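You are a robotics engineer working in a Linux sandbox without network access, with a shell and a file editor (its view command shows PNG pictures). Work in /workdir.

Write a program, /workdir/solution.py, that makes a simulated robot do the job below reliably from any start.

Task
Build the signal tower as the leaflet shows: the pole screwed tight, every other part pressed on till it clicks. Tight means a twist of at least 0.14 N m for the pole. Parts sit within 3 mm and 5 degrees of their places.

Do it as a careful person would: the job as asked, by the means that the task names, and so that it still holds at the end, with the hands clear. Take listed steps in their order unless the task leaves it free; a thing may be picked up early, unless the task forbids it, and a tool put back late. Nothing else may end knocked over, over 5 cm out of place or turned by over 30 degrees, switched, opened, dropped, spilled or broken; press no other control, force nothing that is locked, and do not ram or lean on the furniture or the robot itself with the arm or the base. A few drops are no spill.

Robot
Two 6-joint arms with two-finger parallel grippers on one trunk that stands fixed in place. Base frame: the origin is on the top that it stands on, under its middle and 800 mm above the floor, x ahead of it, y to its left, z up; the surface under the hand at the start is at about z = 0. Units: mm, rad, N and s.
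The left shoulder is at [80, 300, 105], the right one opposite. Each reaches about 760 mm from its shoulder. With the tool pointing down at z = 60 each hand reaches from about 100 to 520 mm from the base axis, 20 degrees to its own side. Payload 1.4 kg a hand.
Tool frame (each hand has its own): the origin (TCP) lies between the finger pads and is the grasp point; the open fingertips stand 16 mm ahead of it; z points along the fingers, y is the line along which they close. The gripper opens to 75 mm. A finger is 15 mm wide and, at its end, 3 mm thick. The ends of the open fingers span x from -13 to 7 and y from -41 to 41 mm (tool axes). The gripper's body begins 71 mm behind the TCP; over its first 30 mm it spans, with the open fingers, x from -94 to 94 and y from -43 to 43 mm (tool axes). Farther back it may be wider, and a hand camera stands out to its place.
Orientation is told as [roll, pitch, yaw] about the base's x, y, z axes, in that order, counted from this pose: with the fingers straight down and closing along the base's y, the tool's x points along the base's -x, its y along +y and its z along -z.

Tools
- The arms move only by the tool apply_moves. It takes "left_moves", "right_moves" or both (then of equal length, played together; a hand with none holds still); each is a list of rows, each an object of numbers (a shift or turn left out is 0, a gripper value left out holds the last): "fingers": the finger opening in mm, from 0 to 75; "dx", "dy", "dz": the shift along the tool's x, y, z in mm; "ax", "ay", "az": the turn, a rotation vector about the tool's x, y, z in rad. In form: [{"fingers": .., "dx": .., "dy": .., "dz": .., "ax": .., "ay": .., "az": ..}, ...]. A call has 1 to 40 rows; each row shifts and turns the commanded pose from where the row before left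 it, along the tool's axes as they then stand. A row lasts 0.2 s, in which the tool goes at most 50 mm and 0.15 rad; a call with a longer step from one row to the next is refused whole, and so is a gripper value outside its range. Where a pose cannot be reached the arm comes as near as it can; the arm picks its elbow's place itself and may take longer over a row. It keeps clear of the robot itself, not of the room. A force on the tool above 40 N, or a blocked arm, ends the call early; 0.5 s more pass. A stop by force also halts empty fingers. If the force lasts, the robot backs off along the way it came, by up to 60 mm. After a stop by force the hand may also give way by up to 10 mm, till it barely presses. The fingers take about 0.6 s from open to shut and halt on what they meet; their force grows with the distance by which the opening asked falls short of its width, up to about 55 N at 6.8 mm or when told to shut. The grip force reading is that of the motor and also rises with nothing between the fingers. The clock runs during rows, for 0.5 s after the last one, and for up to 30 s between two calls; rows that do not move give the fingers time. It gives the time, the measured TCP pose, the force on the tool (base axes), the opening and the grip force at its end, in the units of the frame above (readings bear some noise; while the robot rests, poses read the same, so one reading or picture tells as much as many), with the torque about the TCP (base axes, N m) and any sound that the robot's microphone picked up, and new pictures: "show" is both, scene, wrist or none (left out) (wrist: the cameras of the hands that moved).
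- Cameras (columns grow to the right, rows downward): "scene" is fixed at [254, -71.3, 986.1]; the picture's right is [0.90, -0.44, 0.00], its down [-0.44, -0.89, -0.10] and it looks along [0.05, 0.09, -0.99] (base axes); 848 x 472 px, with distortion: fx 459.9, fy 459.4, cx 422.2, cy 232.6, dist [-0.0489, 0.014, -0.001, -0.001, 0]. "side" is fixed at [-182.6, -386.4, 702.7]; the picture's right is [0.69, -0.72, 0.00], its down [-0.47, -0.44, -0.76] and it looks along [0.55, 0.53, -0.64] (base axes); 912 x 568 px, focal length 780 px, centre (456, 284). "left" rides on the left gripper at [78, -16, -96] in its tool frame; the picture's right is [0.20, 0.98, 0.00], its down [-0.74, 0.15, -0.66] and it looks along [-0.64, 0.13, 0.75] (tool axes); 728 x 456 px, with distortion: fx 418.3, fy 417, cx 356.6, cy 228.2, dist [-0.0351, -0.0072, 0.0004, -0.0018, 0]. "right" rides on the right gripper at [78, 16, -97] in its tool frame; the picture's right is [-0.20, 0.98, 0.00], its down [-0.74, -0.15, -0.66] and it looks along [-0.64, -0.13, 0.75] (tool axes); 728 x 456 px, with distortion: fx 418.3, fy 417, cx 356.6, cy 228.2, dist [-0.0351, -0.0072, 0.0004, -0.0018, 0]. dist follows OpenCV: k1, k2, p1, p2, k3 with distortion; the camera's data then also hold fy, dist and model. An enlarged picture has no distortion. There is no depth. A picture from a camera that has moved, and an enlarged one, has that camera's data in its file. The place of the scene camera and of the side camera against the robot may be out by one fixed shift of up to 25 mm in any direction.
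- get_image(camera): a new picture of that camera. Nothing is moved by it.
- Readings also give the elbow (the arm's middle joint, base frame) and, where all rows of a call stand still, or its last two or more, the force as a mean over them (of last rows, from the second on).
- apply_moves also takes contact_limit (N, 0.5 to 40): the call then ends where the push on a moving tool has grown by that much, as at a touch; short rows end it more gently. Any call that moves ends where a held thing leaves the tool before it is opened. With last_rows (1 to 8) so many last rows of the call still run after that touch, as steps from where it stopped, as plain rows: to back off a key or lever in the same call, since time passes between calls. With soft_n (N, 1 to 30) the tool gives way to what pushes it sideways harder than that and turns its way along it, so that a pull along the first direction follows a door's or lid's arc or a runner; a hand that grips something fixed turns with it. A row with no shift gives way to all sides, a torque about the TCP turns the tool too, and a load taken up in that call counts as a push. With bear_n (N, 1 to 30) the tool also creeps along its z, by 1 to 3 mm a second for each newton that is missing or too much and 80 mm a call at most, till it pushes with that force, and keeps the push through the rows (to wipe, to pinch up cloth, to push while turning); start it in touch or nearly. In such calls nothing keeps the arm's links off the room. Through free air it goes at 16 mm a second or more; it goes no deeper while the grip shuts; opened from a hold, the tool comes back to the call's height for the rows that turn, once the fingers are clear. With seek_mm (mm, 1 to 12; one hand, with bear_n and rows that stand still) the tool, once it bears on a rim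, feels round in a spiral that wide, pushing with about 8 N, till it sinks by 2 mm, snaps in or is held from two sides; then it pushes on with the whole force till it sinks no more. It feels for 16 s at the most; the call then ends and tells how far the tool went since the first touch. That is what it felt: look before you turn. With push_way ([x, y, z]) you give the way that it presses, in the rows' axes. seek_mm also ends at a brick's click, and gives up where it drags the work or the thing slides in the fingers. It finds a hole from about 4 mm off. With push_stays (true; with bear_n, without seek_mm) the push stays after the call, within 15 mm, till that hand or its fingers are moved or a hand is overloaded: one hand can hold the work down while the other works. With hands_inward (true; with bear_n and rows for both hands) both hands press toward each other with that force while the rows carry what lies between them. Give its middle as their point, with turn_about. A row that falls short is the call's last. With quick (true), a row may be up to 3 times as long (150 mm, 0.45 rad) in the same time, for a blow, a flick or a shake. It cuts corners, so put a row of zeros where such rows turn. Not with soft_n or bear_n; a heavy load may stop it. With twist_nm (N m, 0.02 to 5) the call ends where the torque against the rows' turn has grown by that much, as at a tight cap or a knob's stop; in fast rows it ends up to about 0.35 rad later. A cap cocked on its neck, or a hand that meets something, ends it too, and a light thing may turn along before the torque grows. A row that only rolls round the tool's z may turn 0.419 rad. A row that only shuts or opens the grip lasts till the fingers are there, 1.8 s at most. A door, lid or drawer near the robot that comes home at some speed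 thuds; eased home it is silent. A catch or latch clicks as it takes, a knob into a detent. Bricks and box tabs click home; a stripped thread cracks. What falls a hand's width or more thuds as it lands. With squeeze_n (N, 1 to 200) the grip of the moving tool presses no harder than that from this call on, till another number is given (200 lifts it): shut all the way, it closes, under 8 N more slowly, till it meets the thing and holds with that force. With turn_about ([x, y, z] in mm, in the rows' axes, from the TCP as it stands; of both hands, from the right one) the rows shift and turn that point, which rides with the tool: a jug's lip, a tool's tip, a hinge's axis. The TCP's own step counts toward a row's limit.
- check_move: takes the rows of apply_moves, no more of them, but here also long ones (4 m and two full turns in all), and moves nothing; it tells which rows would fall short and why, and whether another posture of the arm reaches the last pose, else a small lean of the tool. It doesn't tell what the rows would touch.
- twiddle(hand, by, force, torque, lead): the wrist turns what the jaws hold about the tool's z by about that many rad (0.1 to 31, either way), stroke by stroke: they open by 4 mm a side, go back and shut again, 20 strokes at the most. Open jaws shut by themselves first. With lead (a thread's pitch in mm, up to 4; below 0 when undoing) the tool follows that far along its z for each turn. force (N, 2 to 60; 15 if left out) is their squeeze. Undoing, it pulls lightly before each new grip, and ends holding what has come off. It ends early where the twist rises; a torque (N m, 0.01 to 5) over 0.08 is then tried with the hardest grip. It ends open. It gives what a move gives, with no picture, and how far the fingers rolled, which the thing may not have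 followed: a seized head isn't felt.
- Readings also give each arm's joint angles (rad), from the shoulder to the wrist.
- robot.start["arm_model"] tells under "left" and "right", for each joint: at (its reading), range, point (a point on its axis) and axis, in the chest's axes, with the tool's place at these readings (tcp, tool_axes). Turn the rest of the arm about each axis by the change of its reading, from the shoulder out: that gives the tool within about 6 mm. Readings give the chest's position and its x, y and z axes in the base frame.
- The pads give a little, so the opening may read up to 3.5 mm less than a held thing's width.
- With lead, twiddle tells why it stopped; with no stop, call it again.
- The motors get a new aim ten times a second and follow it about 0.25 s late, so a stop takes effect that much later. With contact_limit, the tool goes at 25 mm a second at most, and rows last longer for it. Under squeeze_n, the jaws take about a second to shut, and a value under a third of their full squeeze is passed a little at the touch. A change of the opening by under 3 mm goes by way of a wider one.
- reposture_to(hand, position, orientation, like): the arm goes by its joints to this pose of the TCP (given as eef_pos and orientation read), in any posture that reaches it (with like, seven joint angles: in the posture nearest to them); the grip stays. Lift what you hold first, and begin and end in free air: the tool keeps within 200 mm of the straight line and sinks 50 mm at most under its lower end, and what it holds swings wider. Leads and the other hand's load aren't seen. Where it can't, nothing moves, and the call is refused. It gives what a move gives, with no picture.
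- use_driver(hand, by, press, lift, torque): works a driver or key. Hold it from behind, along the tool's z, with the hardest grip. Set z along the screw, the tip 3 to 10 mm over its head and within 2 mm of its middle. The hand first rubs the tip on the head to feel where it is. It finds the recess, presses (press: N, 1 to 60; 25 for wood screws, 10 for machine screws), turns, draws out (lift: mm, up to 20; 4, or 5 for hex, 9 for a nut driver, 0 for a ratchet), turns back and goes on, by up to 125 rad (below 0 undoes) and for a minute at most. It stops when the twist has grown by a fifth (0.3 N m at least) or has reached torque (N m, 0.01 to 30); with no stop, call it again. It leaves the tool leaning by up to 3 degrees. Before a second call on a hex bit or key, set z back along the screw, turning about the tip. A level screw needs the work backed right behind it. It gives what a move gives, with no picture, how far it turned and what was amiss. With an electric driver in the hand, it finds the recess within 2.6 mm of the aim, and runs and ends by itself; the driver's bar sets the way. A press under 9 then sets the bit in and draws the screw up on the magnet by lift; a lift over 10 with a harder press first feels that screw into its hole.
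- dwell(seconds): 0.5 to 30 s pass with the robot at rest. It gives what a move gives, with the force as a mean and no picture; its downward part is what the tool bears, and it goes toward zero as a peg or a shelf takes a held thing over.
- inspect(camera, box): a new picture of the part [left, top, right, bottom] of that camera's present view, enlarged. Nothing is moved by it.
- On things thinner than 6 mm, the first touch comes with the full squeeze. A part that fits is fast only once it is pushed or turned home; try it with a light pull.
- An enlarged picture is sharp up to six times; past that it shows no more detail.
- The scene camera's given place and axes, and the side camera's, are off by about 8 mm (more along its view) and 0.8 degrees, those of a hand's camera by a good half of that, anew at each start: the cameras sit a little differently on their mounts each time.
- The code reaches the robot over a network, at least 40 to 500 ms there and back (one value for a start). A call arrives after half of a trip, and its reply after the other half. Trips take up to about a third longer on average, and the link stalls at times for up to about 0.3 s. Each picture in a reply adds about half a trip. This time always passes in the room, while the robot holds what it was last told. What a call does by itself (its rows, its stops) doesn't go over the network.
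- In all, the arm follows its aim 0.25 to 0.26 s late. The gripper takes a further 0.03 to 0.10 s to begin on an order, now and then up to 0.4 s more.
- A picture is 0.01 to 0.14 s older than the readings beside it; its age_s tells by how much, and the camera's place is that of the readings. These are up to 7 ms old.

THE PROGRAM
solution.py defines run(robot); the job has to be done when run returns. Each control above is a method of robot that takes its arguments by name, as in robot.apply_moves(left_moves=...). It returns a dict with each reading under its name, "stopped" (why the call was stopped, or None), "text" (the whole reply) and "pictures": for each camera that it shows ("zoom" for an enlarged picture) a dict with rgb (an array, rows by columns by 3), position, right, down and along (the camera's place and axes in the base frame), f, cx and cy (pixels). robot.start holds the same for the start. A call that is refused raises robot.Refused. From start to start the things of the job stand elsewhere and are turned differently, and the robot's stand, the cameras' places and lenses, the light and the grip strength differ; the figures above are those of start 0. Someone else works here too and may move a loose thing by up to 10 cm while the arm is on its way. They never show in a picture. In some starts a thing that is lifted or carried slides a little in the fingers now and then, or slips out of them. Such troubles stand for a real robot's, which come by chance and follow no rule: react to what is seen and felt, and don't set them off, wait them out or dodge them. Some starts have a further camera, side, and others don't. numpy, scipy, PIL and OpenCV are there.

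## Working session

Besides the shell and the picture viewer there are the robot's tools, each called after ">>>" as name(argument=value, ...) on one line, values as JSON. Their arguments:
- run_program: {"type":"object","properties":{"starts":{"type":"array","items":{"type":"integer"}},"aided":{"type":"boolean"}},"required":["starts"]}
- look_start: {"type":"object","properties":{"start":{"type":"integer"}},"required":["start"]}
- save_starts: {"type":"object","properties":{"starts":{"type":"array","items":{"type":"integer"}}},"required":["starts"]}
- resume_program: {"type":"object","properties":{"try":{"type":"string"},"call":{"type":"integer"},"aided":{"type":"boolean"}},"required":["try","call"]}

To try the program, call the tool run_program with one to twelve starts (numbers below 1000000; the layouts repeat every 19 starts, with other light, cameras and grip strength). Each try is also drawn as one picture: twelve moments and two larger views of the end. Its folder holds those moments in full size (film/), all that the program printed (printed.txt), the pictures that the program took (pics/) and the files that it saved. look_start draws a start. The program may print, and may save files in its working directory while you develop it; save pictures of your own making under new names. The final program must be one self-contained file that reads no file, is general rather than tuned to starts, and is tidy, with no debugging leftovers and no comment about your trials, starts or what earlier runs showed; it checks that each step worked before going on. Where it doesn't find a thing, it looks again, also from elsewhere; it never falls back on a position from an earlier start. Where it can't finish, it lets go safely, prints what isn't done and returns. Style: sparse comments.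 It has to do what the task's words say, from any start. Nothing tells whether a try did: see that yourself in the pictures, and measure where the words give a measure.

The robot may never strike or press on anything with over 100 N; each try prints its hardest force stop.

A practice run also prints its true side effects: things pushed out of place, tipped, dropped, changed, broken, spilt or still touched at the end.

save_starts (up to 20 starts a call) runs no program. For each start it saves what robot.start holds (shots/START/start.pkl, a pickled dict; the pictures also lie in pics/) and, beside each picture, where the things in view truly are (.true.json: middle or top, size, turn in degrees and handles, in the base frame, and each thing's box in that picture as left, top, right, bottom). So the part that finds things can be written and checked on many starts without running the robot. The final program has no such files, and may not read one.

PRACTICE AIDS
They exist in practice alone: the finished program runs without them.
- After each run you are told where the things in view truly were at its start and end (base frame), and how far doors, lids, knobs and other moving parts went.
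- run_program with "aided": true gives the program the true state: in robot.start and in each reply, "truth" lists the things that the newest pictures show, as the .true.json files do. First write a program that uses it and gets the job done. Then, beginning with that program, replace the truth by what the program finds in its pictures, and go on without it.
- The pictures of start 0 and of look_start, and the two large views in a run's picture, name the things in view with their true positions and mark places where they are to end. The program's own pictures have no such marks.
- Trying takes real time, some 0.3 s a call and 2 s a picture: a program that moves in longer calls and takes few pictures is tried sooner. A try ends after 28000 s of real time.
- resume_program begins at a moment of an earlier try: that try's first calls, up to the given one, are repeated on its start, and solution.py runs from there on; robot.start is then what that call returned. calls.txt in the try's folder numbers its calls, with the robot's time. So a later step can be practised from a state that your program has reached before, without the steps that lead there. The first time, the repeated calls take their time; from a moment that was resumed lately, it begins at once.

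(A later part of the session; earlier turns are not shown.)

>>> run_program(starts=[100,101,102,103,104,105,106,107,108,109])

```text
start 100: the program ran to its end; ended at 1142 s after 653 calls; force stops 0; side effects: none; picture: runs/032_start100/film.png
truly, at the start (base frame, mm): tower foot middle [224.0, 77.0, 17.0], turned -5.0 degrees; pole middle [483.0, 278.0, 43.0], turned 86.0 degrees; terminal unit middle [387.0, 299.0, 31.0], turned 145.0 degrees; green plug-in lamp middle [344.0, 395.0, 16.0], turned 8.0 degrees; green lens middle [173.0, -129.0, 25.0], turned -92.0 degrees; yellow plug-in lamp middle [384.0, 362.0, 28.0], turned -130.0 degrees; yellow lens middle [278.0, -44.0, 36.0], turned 102.0 degrees; red plug-in lamp middle [460.0, 345.0, 28.0], turned -20.0 degrees; red lens middle [466.0, 31.0, 24.0], turned -101.0 degrees; top cover middle [208.0, 284.0, 18.0], turned -75.0 degrees; white diode module middle [390.0, -301.0, 25.0], turned -90.0 degrees; two-stud link middle [390.0, -343.0, 16.0], turned -90.0 degrees; clear spacer middle [390.0, -245.0, 16.0], turned -90.0 degrees; resistor module middle [363.0, -273.0, 10.0], turned 0.0 degrees; lamp board middle [355.0, 314.0, 12.0], turned -89.0 degrees; clear spacer middle [390.0, -245.0, 9.0], turned -90.0 degrees
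truly, at the end (base frame, mm): tower foot middle [224.0, 77.0, 17.0], turned -5.0 degrees; pole middle [224.0, 77.0, 54.0], turned 39.0 degrees; terminal unit middle [224.0, 77.0, 92.0], turned 93.0 degrees; green plug-in lamp middle [224.0, 77.0, 118.0], turned -122.0 degrees; green lens middle [224.0, 77.0, 130.0], turned 136.0 degrees; yellow plug-in lamp middle [224.0, 77.0, 160.0], turned 166.0 degrees; yellow lens middle [224.0, 77.0, 172.0], turned 114.0 degrees; red plug-in lamp middle [224.0, 77.0, 203.0], turned -75.0 degrees; red lens middle [224.0, 77.0, 214.0], turned -120.0 degrees; top cover middle [224.0, 77.0, 241.0], turned 115.0 degrees; speed knob middle [251.0, 584.0, 25.0], turned to -0.0 degrees (shut 0.0, open 180.0); fan switch module middle [251.0, 640.0, 16.0], turned -90.0 degrees; speed control module middle [251.0, 584.0, 10.0], turned -90.0 degrees; three-stud link middle [279.0, 556.0, 16.0], turned 0.0 degrees; battery block middle [279.0, 682.0, 16.0], turned -90.0 degrees; reed switch module middle [251.0, 472.0, 16.0], turned -90.0 degrees
truly, parts that move: fan turns from 0 (shut) to 360 (open) degrees: -0 at the start, -0 to -0 on the way, -0 at the end; speed knob turns from 0 (shut) to 180 (open) degrees: -0 at the start, -0 to -0 on the way, -0 at the end; fan switch slides from 0 (shut) to 6 (open) mm: 0 at the start, 0 to 0 on the way, 0 at the end; slide switch slides from 0 (shut) to 6 (open) mm: 0 at the start, 0 to 0 on the way, 0 at the end
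putting on the green lens: it is not in sight
The tower is built.

start 101: the program ran to its end; ended at 1466 s after 656 calls; force stops 0; side effects: none; picture: runs/032_start101/film.png
truly, at the start (base frame, mm): tower foot middle [236.0, -18.0, 17.0], turned -108.0 degrees; pole middle [403.0, 172.0, 43.0], turned 118.0 degrees; terminal unit middle [278.0, 161.0, 31.0], turned 77.0 degrees; green plug-in lamp middle [257.0, 317.0, 10.0], turned -179.0 degrees; green lens middle [425.0, -93.0, 24.0], turned -168.0 degrees; yellow plug-in lamp middle [286.0, 226.0, 28.0], turned -78.0 degrees; yellow lens middle [402.0, 49.0, 24.0], turned -148.0 degrees; red plug-in lamp middle [183.0, 146.0, 16.0], turned 107.0 degrees; red lens middle [297.0, -190.0, 36.0], turned -92.0 degrees; top cover middle [193.0, 195.0, 21.0], turned -90.0 degrees; two-stud link middle [415.0, -340.0, 8.0], turned -34.0 degrees; two-stud link middle [442.0, -321.0, 7.0], turned 10.0 degrees; clear spacer middle [340.0, -345.0, 16.0], turned -90.0 degrees; power lead middle [305.0, -300.0, 10.0]; two-stud link middle [433.0, -385.0, 8.0], turned 178.0 degrees; white diode module middle [340.0, -401.0, 25.0], turned -90.0 degrees
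truly, at the end (base frame, mm): tower foot middle [237.0, -18.0, 17.0], turned -108.0 degrees; pole middle [237.0, -18.0, 54.0], turned 110.0 degrees; terminal unit middle [237.0, -18.0, 92.0], turned 70.0 degrees; green plug-in lamp middle [237.0, -18.0, 118.0], turned -52.0 degrees; green lens middle [237.0, -18.0, 130.0], turned -146.0 degrees; yellow plug-in lamp middle [237.0, -18.0, 160.0], turned -80.0 degrees; yellow lens middle [237.0, -18.0, 172.0], turned -178.0 degrees; red plug-in lamp middle [237.0, -18.0, 203.0], turned 94.0 degrees; red lens middle [237.0, -18.0, 214.0], turned -106.0 degrees; top cover middle [237.0, -18.0, 241.0], turned -126.0 degrees; fan switch module middle [201.0, 540.0, 16.0], turned -90.0 degrees; battery block middle [229.0, 582.0, 16.0], turned -90.0 degrees; speed knob middle [201.0, 484.0, 25.0], turned to 0.0 degrees (shut 0.0, open 180.0); fuse module middle [172.0, -429.0, 9.0], turned -90.0 degrees; buzzer module middle [228.0, -457.0, 9.0], turned -180.0 degrees; speed control module middle [201.0, 484.0, 10.0], turned -90.0 degrees
truly, parts that move: speed knob turns from 0 (shut) to 180 (open) degrees: 0 at the start, 0 to 0 on the way, 0 at the end; fan switch slides from 0 (shut) to 6 (open) mm: 0 at the start, 0 to 0 on the way, 0 at the end; slide switch slides from 0 (shut) to 6 (open) mm: 0 at the start, 0 to 0 on the way, 0 at the end; fan turns from 0 (shut) to 360 (open) degrees: -0 at the start, -0 to -0 on the way, -0 at the end
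putting on the pole: it slipped out
putting on the pole: it is no longer there
putting on the pole: it is no longer there
The tower is built.

start 102: the program ran to its end; ended at 1088 s after 570 calls; force stops 0; side effects: none; picture: runs/032_start102/film.png
truly, at the start (base frame, mm): tower foot middle [290.0, 73.0, 17.0], turned -101.0 degrees; pole middle [478.0, 306.0, 43.0], turned -120.0 degrees; terminal unit middle [484.0, 178.0, 26.0], turned 114.0 degrees; green plug-in lamp middle [397.0, 183.0, 16.0], turned -91.0 degrees; green lens middle [284.0, -39.0, 24.0], turned -4.0 degrees; yellow plug-in lamp middle [351.0, 310.0, 28.0], turned 124.0 degrees; yellow lens middle [214.0, -52.0, 30.0], turned 101.0 degrees; red plug-in lamp middle [321.0, 234.0, 28.0], turned 56.0 degrees; red lens middle [374.0, -197.0, 36.0], turned -74.0 degrees; top cover middle [213.0, 214.0, 17.0], turned -41.0 degrees; clear spacer middle [390.0, -295.0, 16.0], turned -90.0 degrees; clear spacer middle [390.0, -295.0, 9.0], turned -90.0 degrees; white diode module middle [390.0, -351.0, 25.0], turned -90.0 degrees; resistor module middle [363.0, -323.0, 10.0], turned 0.0 degrees; lamp board middle [360.0, 266.0, 12.0], turned -90.0 degrees; power lead middle [355.0, -250.0, 10.0]
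truly, at the end (base frame, mm): tower foot middle [290.0, 73.0, 17.0], turned -101.0 degrees; pole middle [290.0, 73.0, 54.0], turned -175.0 degrees; terminal unit middle [290.0, 73.0, 92.0], turned 112.0 degrees; green plug-in lamp middle [290.0, 73.0, 118.0], turned -69.0 degrees; green lens middle [290.0, 73.0, 130.0], turned -41.0 degrees; yellow plug-in lamp middle [290.0, 73.0, 160.0], turned 69.0 degrees; yellow lens middle [290.0, 73.0, 172.0], turned 117.0 degrees; red plug-in lamp middle [290.0, 73.0, 203.0], turned 150.0 degrees; red lens middle [290.0, 73.0, 214.0], turned -60.0 degrees; top cover middle [290.0, 73.0, 241.0], turned 27.0 degrees; fan switch module middle [251.0, 590.0, 16.0], turned -90.0 degrees; speed knob middle [251.0, 534.0, 25.0], turned to -0.0 degrees (shut 0.0, open 180.0); speed control module middle [251.0, 534.0, 10.0], turned -90.0 degrees; battery block middle [279.0, 632.0, 16.0], turned -90.0 degrees; three-stud link middle [279.0, 506.0, 16.0], turned 0.0 degrees; three-stud link middle [307.0, 590.0, 16.0], turned -90.0 degrees
truly, parts that move: speed knob turns from 0 (shut) to 180 (open) degrees: -0 at the start, -0 to -0 on the way, -0 at the end; fan turns from 0 (shut) to 360 (open) degrees: -0 at the start, -0 to -0 on the way, -0 at the end; fan switch slides from 0 (shut) to 6 (open) mm: 0 at the start, 0 to 0 on the way, 0 at the end; slide switch slides from 0 (shut) to 6 (open) mm: 0 at the start, 0 to 0 on the way, 0 at the end
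putting on the red lamp: it is not in sight
The tower is built.

start 103: the program ran to its end; ended at 959 s after 519 calls; force stops 0; side effects: none; picture: runs/032_start103/film.png
truly, at the start (base frame, mm): tower foot middle [240.0, 44.0, 17.0], turned -40.0 degrees; pole middle [316.0, 296.0, 43.0], turned 30.0 degrees; terminal unit middle [233.0, 328.0, 28.0], turned 75.0 degrees; green plug-in lamp middle [407.0, 188.0, 28.0], turned -106.0 degrees; green lens middle [407.0, 48.0, 24.0], turned -136.0 degrees; yellow plug-in lamp middle [488.0, 215.0, 28.0], turned 119.0 degrees; yellow lens middle [358.0, -94.0, 36.0], turned -78.0 degrees; red plug-in lamp middle [511.0, 299.0, 16.0], turned -24.0 degrees; red lens middle [343.0, -191.0, 36.0], turned -76.0 degrees; top cover middle [386.0, 264.0, 21.0], turned 121.0 degrees; clear spacer middle [390.0, -295.0, 16.0], turned -90.0 degrees; clear spacer middle [390.0, -295.0, 9.0], turned -90.0 degrees; white diode module middle [390.0, -351.0, 25.0], turned -90.0 degrees; lamp board middle [362.0, 252.0, 12.0], turned -88.0 degrees; resistor module middle [363.0, -323.0, 10.0], turned 0.0 degrees; power lead middle [355.0, -250.0, 10.0]
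truly, at the end (base frame, mm): tower foot middle [240.0, 44.0, 17.0], turned -40.0 degrees; pole middle [240.0, 44.0, 54.0], turned -23.0 degrees; terminal unit middle [240.0, 44.0, 92.0], turned -24.0 degrees; green plug-in lamp middle [240.0, 44.0, 118.0], turned -147.0 degrees; green lens middle [240.0, 44.0, 130.0], turned -152.0 degrees; yellow plug-in lamp middle [240.0, 44.0, 160.0], turned 75.0 degrees; yellow lens middle [240.0, 44.0, 172.0], turned -39.0 degrees; red plug-in lamp middle [240.0, 44.0, 203.0], turned -86.0 degrees; red lens middle [240.0, 44.0, 214.0], turned -34.0 degrees; top cover middle [240.0, 44.0, 241.0], turned 95.0 degrees; fan switch module middle [251.0, 590.0, 16.0], turned -90.0 degrees; speed knob middle [251.0, 534.0, 25.0], turned to -0.0 degrees (shut 0.0, open 180.0); speed control module middle [251.0, 534.0, 10.0], turned -90.0 degrees; battery block middle [279.0, 632.0, 16.0], turned -90.0 degrees; three-stud link middle [279.0, 506.0, 16.0], turned 0.0 degrees; three-stud link middle [307.0, 590.0, 16.0], turned -90.0 degrees
truly, parts that move: fan turns from 0 (shut) to 360 (open) degrees: -0 at the start, -0 to -0 on the way, -0 at the end; speed knob turns from 0 (shut) to 180 (open) degrees: -0 at the start, -0 to -0 on the way, -0 at the end; fan switch slides from 0 (shut) to 6 (open) mm: 0 at the start, 0 to 0 on the way, 0 at the end
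The tower is built.

start 104: the program ran to its end; ended at 1597 s after 702 calls; force stops 0; side effects: none; picture: runs/032_start104/film.png
truly, at the start (base frame, mm): tower foot middle [273.0, 16.0, 17.0], turned -138.0 degrees; pole middle [171.0, 171.0, 13.0], turned -94.0 degrees; terminal unit middle [373.0, 166.0, 31.0], turned 57.0 degrees; green plug-in lamp middle [545.0, 256.0, 8.0], turned 70.0 degrees; green lens middle [477.0, -229.0, 36.0], turned -17.0 degrees; yellow plug-in lamp middle [453.0, 318.0, 9.0], turned -171.0 degrees; yellow lens middle [186.0, -122.0, 25.0], turned -124.0 degrees; red plug-in lamp middle [276.0, 135.0, 16.0], turned -113.0 degrees; red lens middle [456.0, -89.0, 30.0], turned -153.0 degrees; top cover middle [267.0, 253.0, 22.0], turned -80.0 degrees; clear spacer middle [390.0, -345.0, 16.0], turned -90.0 degrees; power lead middle [355.0, -300.0, 10.0]; clear spacer middle [390.0, -345.0, 9.0], turned -90.0 degrees; two-stud link middle [465.0, -340.0, 8.0], turned -34.0 degrees; resistor module middle [363.0, -373.0, 10.0], turned 0.0 degrees; lamp board middle [365.0, 212.0, 12.0], turned -94.0 degrees
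truly, at the end (base frame, mm): tower foot middle [273.0, 16.0, 17.0], turned -138.0 degrees; pole middle [273.0, 16.0, 54.0], turned 35.0 degrees; terminal unit middle [273.0, 16.0, 92.0], turned 26.0 degrees; green plug-in lamp middle [273.0, 16.0, 118.0], turned 79.0 degrees; green lens middle [273.0, 16.0, 130.0], turned 46.0 degrees; yellow plug-in lamp middle [273.0, 16.0, 160.0], turned 52.0 degrees; yellow lens middle [273.0, 16.0, 172.0], turned -145.0 degrees; red plug-in lamp middle [273.0, 16.0, 203.0], turned -100.0 degrees; red lens middle [273.0, 16.0, 214.0], turned -125.0 degrees; top cover middle [273.0, 16.0, 241.0], turned -100.0 degrees; fan switch module middle [251.0, 540.0, 16.0], turned -90.0 degrees; battery block middle [279.0, 582.0, 16.0], turned -90.0 degrees; speed knob middle [251.0, 484.0, 25.0], turned to -0.0 degrees (shut 0.0, open 180.0); fuse module middle [222.0, -429.0, 9.0], turned -90.0 degrees; speed control module middle [251.0, 484.0, 10.0], turned -90.0 degrees; buzzer module middle [278.0, -457.0, 9.0], turned -180.0 degrees
truly, parts that move: speed knob turns from 0 (shut) to 180 (open) degrees: -0 at the start, -0 to -0 on the way, -0 at the end; fan switch slides from 0 (shut) to 6 (open) mm: 0 at the start, 0 to 0 on the way, 0 at the end; fan turns from 0 (shut) to 360 (open) degrees: -0 at the start, -0 to -0 on the way, -0 at the end; slide switch slides from 0 (shut) to 6 (open) mm: 0 at the start, 0 to 0 on the way, 0 at the end
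putting on the pole: it is no longer there
putting on the pole: it slipped out
putting on the pole: stopped in row 1 (right hand): the held thing left the tool; the commanded pose is now the measured one
putting on the yellow lens: stopped in row 4 (right hand): the arm was blocked; the commanded pose is now the measured one
The tower is built.

start 105: the program ran to its end; ended at 975 s after 545 calls; force stops 0; side effects: none; picture: runs/032_start105/film.png
truly, at the start (base frame, mm): tower foot middle [385.0, 24.0, 17.0], turned 87.0 degrees; pole middle [176.0, 204.0, 12.0], turned 99.0 degrees; terminal unit middle [372.0, 246.0, 31.0], turned 152.0 degrees; green plug-in lamp middle [470.0, 362.0, 8.0], turned 39.0 degrees; green lens middle [483.0, -182.0, 36.0], turned 64.0 degrees; yellow plug-in lamp middle [467.0, 279.0, 28.0], turned -10.0 degrees; yellow lens middle [222.0, -60.0, 30.0], turned 58.0 degrees; red plug-in lamp middle [475.0, 201.0, 28.0], turned -67.0 degrees; red lens middle [320.0, -189.0, 36.0], turned 40.0 degrees; top cover middle [296.0, 324.0, 21.0], turned -130.0 degrees; clear spacer middle [390.0, -295.0, 16.0], turned -90.0 degrees; clear spacer middle [390.0, -295.0, 9.0], turned -90.0 degrees; white diode module middle [390.0, -351.0, 25.0], turned -90.0 degrees; resistor module middle [363.0, -323.0, 10.0], turned 0.0 degrees; power lead middle [355.0, -250.0, 10.0]; lamp board middle [349.0, 258.0, 12.0], turned -87.0 degrees
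truly, at the end (base frame, mm): tower foot middle [385.0, 24.0, 17.0], turned 87.0 degrees; pole middle [385.0, 24.0, 54.0], turned 146.0 degrees; terminal unit middle [385.0, 24.0, 92.0], turned 117.0 degrees; green plug-in lamp middle [385.0, 24.0, 118.0], turned -86.0 degrees; green lens middle [385.0, 24.0, 130.0], turned 82.0 degrees; yellow plug-in lamp middle [385.0, 24.0, 160.0], turned -55.0 degrees; yellow lens middle [385.0, 24.0, 172.0], turned 93.0 degrees; red plug-in lamp middle [385.0, 24.0, 203.0], turned -91.0 degrees; red lens middle [385.0, 24.0, 214.0], turned 66.0 degrees; top cover middle [385.0, 24.0, 241.0], turned -155.0 degrees; fan switch module middle [251.0, 590.0, 16.0], turned -90.0 degrees; speed knob middle [251.0, 534.0, 25.0], turned to -0.0 degrees (shut 0.0, open 180.0); speed control module middle [251.0, 534.0, 10.0], turned -90.0 degrees; battery block middle [279.0, 632.0, 16.0], turned -90.0 degrees; three-stud link middle [279.0, 506.0, 16.0], turned 0.0 degrees; three-stud link middle [307.0, 590.0, 16.0], turned -90.0 degrees
truly, parts that move: speed knob turns from 0 (shut) to 180 (open) degrees: -0 at the start, -0 to -0 on the way, -0 at the end; fan switch slides from 0 (shut) to 6 (open) mm: 0 at the start, 0 to 0 on the way, 0 at the end; fan turns from 0 (shut) to 360 (open) degrees: -0 at the start, -0 to -0 on the way, -0 at the end; slide switch slides from 0 (shut) to 6 (open) mm: 0 at the start, 0 to 0 on the way, 0 at the end
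The tower is built.

start 106: the program ran to its end; ended at 1029 s after 566 calls; force stops 0; side effects: none; picture: runs/032_start106/film.png
truly, at the start (base frame, mm): tower foot middle [319.0, 33.0, 17.0], turned 96.0 degrees; pole middle [222.0, 282.0, 43.0], turned -176.0 degrees; terminal unit middle [303.0, 292.0, 31.0], turned -167.0 degrees; green plug-in lamp middle [366.0, 302.0, 28.0], turned 1.0 degrees; green lens middle [410.0, -88.0, 36.0], turned -26.0 degrees; yellow plug-in lamp middle [478.0, 237.0, 20.0], turned 93.0 degrees; yellow lens middle [440.0, 79.0, 24.0], turned -80.0 degrees; red plug-in lamp middle [486.0, 204.0, 28.0], turned -133.0 degrees; red lens middle [244.0, -109.0, 36.0], turned -48.0 degrees; top cover middle [333.0, 182.0, 21.0], turned 172.0 degrees; clear spacer middle [390.0, -295.0, 16.0], turned -90.0 degrees; clear spacer middle [390.0, -295.0, 9.0], turned -90.0 degrees; white diode module middle [390.0, -351.0, 25.0], turned -90.0 degrees; resistor module middle [363.0, -323.0, 10.0], turned 0.0 degrees; power lead middle [355.0, -250.0, 10.0]; two-stud link middle [465.0, -290.0, 8.0], turned -34.0 degrees
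truly, at the end (base frame, mm): tower foot middle [319.0, 33.0, 17.0], turned 96.0 degrees; pole middle [319.0, 33.0, 54.0], turned 119.0 degrees; terminal unit middle [319.0, 33.0, 92.0], turned 141.0 degrees; green plug-in lamp middle [319.0, 33.0, 118.0], turned -51.0 degrees; green lens middle [319.0, 33.0, 130.0], turned -34.0 degrees; yellow plug-in lamp middle [319.0, 33.0, 160.0], turned 83.0 degrees; yellow lens middle [319.0, 33.0, 172.0], turned -102.0 degrees; red plug-in lamp middle [319.0, 33.0, 203.0], turned -170.0 degrees; red lens middle [319.0, 33.0, 214.0], turned -30.0 degrees; top cover middle [319.0, 33.0, 241.0], turned -169.0 degrees; fan switch module middle [251.0, 590.0, 16.0], turned -90.0 degrees; speed knob middle [251.0, 534.0, 25.0], turned to -0.0 degrees (shut 0.0, open 180.0); speed control module middle [251.0, 534.0, 10.0], turned -90.0 degrees; battery block middle [279.0, 632.0, 16.0], turned -90.0 degrees; three-stud link middle [279.0, 506.0, 16.0], turned 0.0 degrees; three-stud link middle [307.0, 590.0, 16.0], turned -90.0 degrees
truly, parts that move: speed knob turns from 0 (shut) to 180 (open) degrees: -0 at the start, -0 to -0 on the way, -0 at the end; fan switch slides from 0 (shut) to 6 (open) mm: 0 at the start, 0 to 0 on the way, 0 at the end; fan turns from 0 (shut) to 360 (open) degrees: -0 at the start, -0 to -0 on the way, -0 at the end; slide switch slides from 0 (shut) to 6 (open) mm: 0 at the start, 0 to 0 on the way, 0 at the end
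The tower is built.

start 107: the program ran to its end; ended at 965 s after 525 calls; force stops 0; side effects: none; picture: runs/032_start107/film.png
truly, at the start (base frame, mm): tower foot middle [387.0, 138.0, 17.0], turned 97.0 degrees; pole middle [398.0, 370.0, 43.0], turned -14.0 degrees; terminal unit middle [334.0, 276.0, 31.0], turned -132.0 degrees; green plug-in lamp middle [347.0, 398.0, 13.0], turned -76.0 degrees; green lens middle [446.0, 5.0, 24.0], turned -23.0 degrees; yellow plug-in lamp middle [290.0, 343.0, 28.0], turned 7.0 degrees; yellow lens middle [318.0, -75.0, 36.0], turned 16.0 degrees; red plug-in lamp middle [207.0, 283.0, 16.0], turned -109.0 degrees; red lens middle [333.0, 6.0, 24.0], turned -28.0 degrees; top cover middle [231.0, 384.0, 17.0], turned -48.0 degrees; white diode module middle [390.0, -301.0, 25.0], turned -90.0 degrees; two-stud link middle [390.0, -343.0, 16.0], turned -90.0 degrees; clear spacer middle [390.0, -245.0, 16.0], turned -90.0 degrees; clear spacer middle [390.0, -329.0, 9.0], turned -90.0 degrees; resistor module middle [363.0, -273.0, 10.0], turned 0.0 degrees; lamp board middle [360.0, 316.0, 12.0], turned -90.0 degrees
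truly, at the end (base frame, mm): tower foot middle [387.0, 138.0, 17.0], turned 97.0 degrees; pole middle [387.0, 138.0, 54.0], turned -44.0 degrees; terminal unit middle [387.0, 138.0, 92.0], turned -146.0 degrees; green plug-in lamp middle [387.0, 138.0, 118.0], turned -9.0 degrees; green lens middle [387.0, 138.0, 130.0], turned -26.0 degrees; yellow plug-in lamp middle [387.0, 138.0, 160.0], turned -1.0 degrees; yellow lens middle [387.0, 138.0, 172.0], turned -25.0 degrees; red plug-in lamp middle [387.0, 138.0, 203.0], turned 177.0 degrees; red lens middle [387.0, 138.0, 214.0], turned 3.0 degrees; top cover middle [387.0, 138.0, 241.0], turned -165.0 degrees; speed knob middle [251.0, 584.0, 25.0], turned to -0.0 degrees (shut 0.0, open 180.0); fan switch module middle [251.0, 640.0, 16.0], turned -90.0 degrees; speed control module middle [251.0, 584.0, 10.0], turned -90.0 degrees; three-stud link middle [279.0, 556.0, 16.0], turned 0.0 degrees; three-stud link middle [307.0, 640.0, 16.0], turned -90.0 degrees; reed switch module middle [251.0, 472.0, 16.0], turned -90.0 degrees
truly, parts that move: speed knob turns from 0 (shut) to 180 (open) degrees: -0 at the start, -0 to -0 on the way, -0 at the end; fan turns from 0 (shut) to 360 (open) degrees: -0 at the start, -0 to -0 on the way, -0 at the end; fan switch slides from 0 (shut) to 6 (open) mm: 0 at the start, 0 to 0 on the way, 0 at the end
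The tower is built.

start 108: the program ran to its end; ended at 1024 s after 547 calls; force stops 0; side effects: none; picture: runs/032_start108/film.png
truly, at the start (base frame, mm): tower foot middle [307.0, 42.0, 17.0], turned 178.0 degrees; pole middle [273.0, 250.0, 43.0], turned -96.0 degrees; terminal unit middle [384.0, 213.0, 31.0], turned 123.0 degrees; green plug-in lamp middle [238.0, 289.0, 28.0], turned 137.0 degrees; green lens middle [474.0, -14.0, 24.0], turned -101.0 degrees; yellow plug-in lamp middle [288.0, 184.0, 16.0], turned -88.0 degrees; yellow lens middle [203.0, -135.0, 31.0], turned -84.0 degrees; red plug-in lamp middle [404.0, 314.0, 28.0], turned 127.0 degrees; red lens middle [328.0, -200.0, 36.0], turned -123.0 degrees; top cover middle [233.0, 193.0, 17.0], turned 108.0 degrees; clear spacer middle [390.0, -295.0, 16.0], turned -90.0 degrees; clear spacer middle [390.0, -295.0, 9.0], turned -90.0 degrees; white diode module middle [390.0, -351.0, 25.0], turned -90.0 degrees; resistor module middle [363.0, -323.0, 10.0], turned 0.0 degrees; lamp board middle [360.0, 266.0, 12.0], turned -90.0 degrees; power lead middle [355.0, -250.0, 10.0]
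truly, at the end (base frame, mm): tower foot middle [308.0, 42.0, 17.0], turned 178.0 degrees; pole middle [308.0, 42.0, 54.0], turned -127.0 degrees; terminal unit middle [308.0, 42.0, 92.0], turned 94.0 degrees; green plug-in lamp middle [308.0, 42.0, 118.0], turned 135.0 degrees; green lens middle [308.0, 42.0, 130.0], turned -103.0 degrees; yellow plug-in lamp middle [308.0, 42.0, 160.0], turned -109.0 degrees; yellow lens middle [308.0, 42.0, 172.0], turned -23.0 degrees; red plug-in lamp middle [308.0, 42.0, 203.0], turned 79.0 degrees; red lens middle [308.0, 42.0, 214.0], turned -109.0 degrees; top cover middle [308.0, 42.0, 241.0], turned 157.0 degrees; fan switch module middle [251.0, 590.0, 16.0], turned -90.0 degrees; speed knob middle [251.0, 534.0, 25.0], turned to -0.0 degrees (shut 0.0, open 180.0); speed control module middle [251.0, 534.0, 10.0], turned -90.0 degrees; battery block middle [279.0, 632.0, 16.0], turned -90.0 degrees; three-stud link middle [307.0, 590.0, 16.0], turned -90.0 degrees; three-stud link middle [279.0, 506.0, 16.0], turned 0.0 degrees
truly, parts that move: speed knob turns from 0 (shut) to 180 (open) degrees: -0 at the start, -0 to -0 on the way, -0 at the end; fan switch slides from 0 (shut) to 6 (open) mm: 0 at the start, 0 to 0 on the way, 0 at the end; slide switch slides from 0 (shut) to 6 (open) mm: 0 at the start, 0 to 0 on the way, 0 at the end; fan turns from 0 (shut) to 360 (open) degrees: -0 at the start, -0 to -0 on the way, -0 at the end
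The tower is built.

start 109: the program ran to its end; ended at 1137 s after 617 calls; force stops 0; side effects: none; picture: runs/032_start109/film.png
truly, at the start (base frame, mm): tower foot middle [275.0, 13.0, 17.0], turned -90.0 degrees; pole middle [350.0, 284.0, 43.0], turned 92.0 degrees; terminal unit middle [324.0, 179.0, 31.0], turned -18.0 degrees; green plug-in lamp middle [421.0, 132.0, 16.0], turned -15.0 degrees; green lens middle [305.0, -129.0, 36.0], turned -147.0 degrees; yellow plug-in lamp middle [249.0, 276.0, 28.0], turned -121.0 degrees; yellow lens middle [161.0, -63.0, 24.0], turned 157.0 degrees; red plug-in lamp middle [335.0, 243.0, 28.0], turned -138.0 degrees; red lens middle [384.0, -9.0, 24.0], turned 108.0 degrees; top cover middle [206.0, 172.0, 21.0], turned 73.0 degrees; two-stud link middle [415.0, -340.0, 8.0], turned -34.0 degrees; two-stud link middle [442.0, -321.0, 7.0], turned 10.0 degrees; clear spacer middle [340.0, -345.0, 16.0], turned -90.0 degrees; clear spacer middle [340.0, -345.0, 9.0], turned -90.0 degrees; power lead middle [305.0, -300.0, 10.0]; two-stud link middle [433.0, -385.0, 8.0], turned 178.0 degrees
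truly, at the end (base frame, mm): tower foot middle [275.0, 13.0, 17.0], turned -90.0 degrees; pole middle [275.0, 13.0, 54.0], turned 33.0 degrees; terminal unit middle [275.0, 13.0, 92.0], turned -41.0 degrees; green plug-in lamp middle [275.0, 13.0, 118.0], turned -9.0 degrees; green lens middle [275.0, 13.0, 130.0], turned -118.0 degrees; yellow plug-in lamp middle [275.0, 13.0, 160.0], turned 76.0 degrees; yellow lens middle [275.0, 13.0, 172.0], turned -178.0 degrees; red plug-in lamp middle [275.0, 13.0, 203.0], turned 178.0 degrees; red lens middle [275.0, 13.0, 214.0], turned 106.0 degrees; top cover middle [275.0, 13.0, 241.0], turned 49.0 degrees; fan switch middle [201.0, 543.0, 24.0], slid to 0.0 (shut 0.0, open 6.0); fan switch module middle [201.0, 540.0, 16.0], turned -90.0 degrees; battery block middle [229.0, 582.0, 16.0], turned -90.0 degrees; speed knob middle [201.0, 484.0, 25.0], turned to -0.0 degrees (shut 0.0, open 180.0); speed control module middle [201.0, 484.0, 10.0], turned -90.0 degrees; three-stud link middle [257.0, 540.0, 16.0], turned -90.0 degrees
truly, parts that move: fan switch slides from 0 (shut) to 6 (open) mm: 0 at the start, 0 to 0 on the way, 0 at the end; speed knob turns from 0 (shut) to 180 (open) degrees: -0 at the start, -0 to -0 on the way, -0 at the end; slide switch slides from 0 (shut) to 6 (open) mm: 0 at the start, 0 to 0 on the way, 0 at the end; fan turns from 0 (shut) to 360 (open) degrees: -0 at the start, -0 to -0 on the way, -0 at the end
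putting on the yellow lamp: it is not in sight
putting on the red lens: it doesn't go in
The tower is built.
```

```bash
cd /workdir
ls runs/032_start104 runs/032_start104/pics | head -30; ls runs/032_start104/pics | wc -l; head -c 1500 runs/032_start104/calls.txt; echo; grep -n -i "block\|left the tool\|leant\|thud" runs/032_start*/calls.txt | cut -c1-260
```

```text
runs/032_start104:
calls.txt
film
film.png
pics
printed.txt
solution.py

runs/032_start104/pics:
000_left.json
000_left.png
000_right.json
000_right.png
000_scene.json
000_scene.png
000_side.json
000_side.png
006_scene.json
006_scene.png
007_zoom.json
007_zoom.png
008_zoom.json
008_zoom.png
009_zoom.json
009_zoom.png
010_zoom.json
010_zoom.png
014_left.json
014_left.png
015_zoom.json
354
1 3.9 s apply_moves
2 4.9 s reposture_to
3 8.9 s apply_moves
4 9.8 s reposture_to
5 10.1 s get_image
6 11.1 s inspect
7 11.8 s inspect
8 12.4 s inspect
9 13.0 s inspect
10 47.4 s apply_moves
11 48.4 s reposture_to
12 48.7 s get_image
13 49.8 s inspect
14 54.0 s apply_moves
15 54.9 s reposture_to
16 55.1 s get_image
17 56.4 s inspect
18 60.8 s apply_moves
19 61.7 s reposture_to
20 61.9 s get_image
21 63.2 s inspect
22 66.0 s apply_moves
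23 67.0 s reposture_to
24 67.2 s get_image
25 68.4 s inspect
26 71.8 s apply_moves
27 72.7 s reposture_to
28 73.0 s get_image
29 73.9 s inspect
30 81.0 s apply_moves
31 82.0 s reposture_to
32 82.2 s get_image
33 83.2 s inspect
34 86.5 s apply_moves
35 87.4 s reposture_to
36 87.6 s get_image
37 88.6 s inspect
38 96.3 s apply_moves
39 97.3 s reposture_to
40 102.2 s apply_moves
41 103.1 s reposture_to
42 103.3 s get_image
43 104.3 s inspect
44 108.2 s apply_moves
45 109.2 s reposture_to
46 109.4 s get_image
47 110.5 s inspect
48 114.2 s apply_moves
49 115.2 s reposture_to
50 115.5 s get_image
51 116.6 s inspect
52 119.9 s apply_moves
53 120.9 s reposture_to
54 121.2 s get_image
55 122.3 s inspect
56 125.4 s apply_moves
57 126.4 s reposture_to
58 126.7 s get_image
59 127.7 s inspect
60 133.8 s apply_moves
61 134.8 s reposture_to
62 135.0 s get_image
63 136.2 s inspect
64 140.2 s apply_moves
65 141.2 s reposture_to
66 141.4 s get_image
67 142.6 s inspect
68 151.7 s apply_moves
69 152.6 s reposture_to
70 152.9 s get_image
71 153.6 s inspect
72 154.2 
```

```bash
cd /workdir && ./mk.sh src/xdev.py && echo ok
```

```text
ok
```

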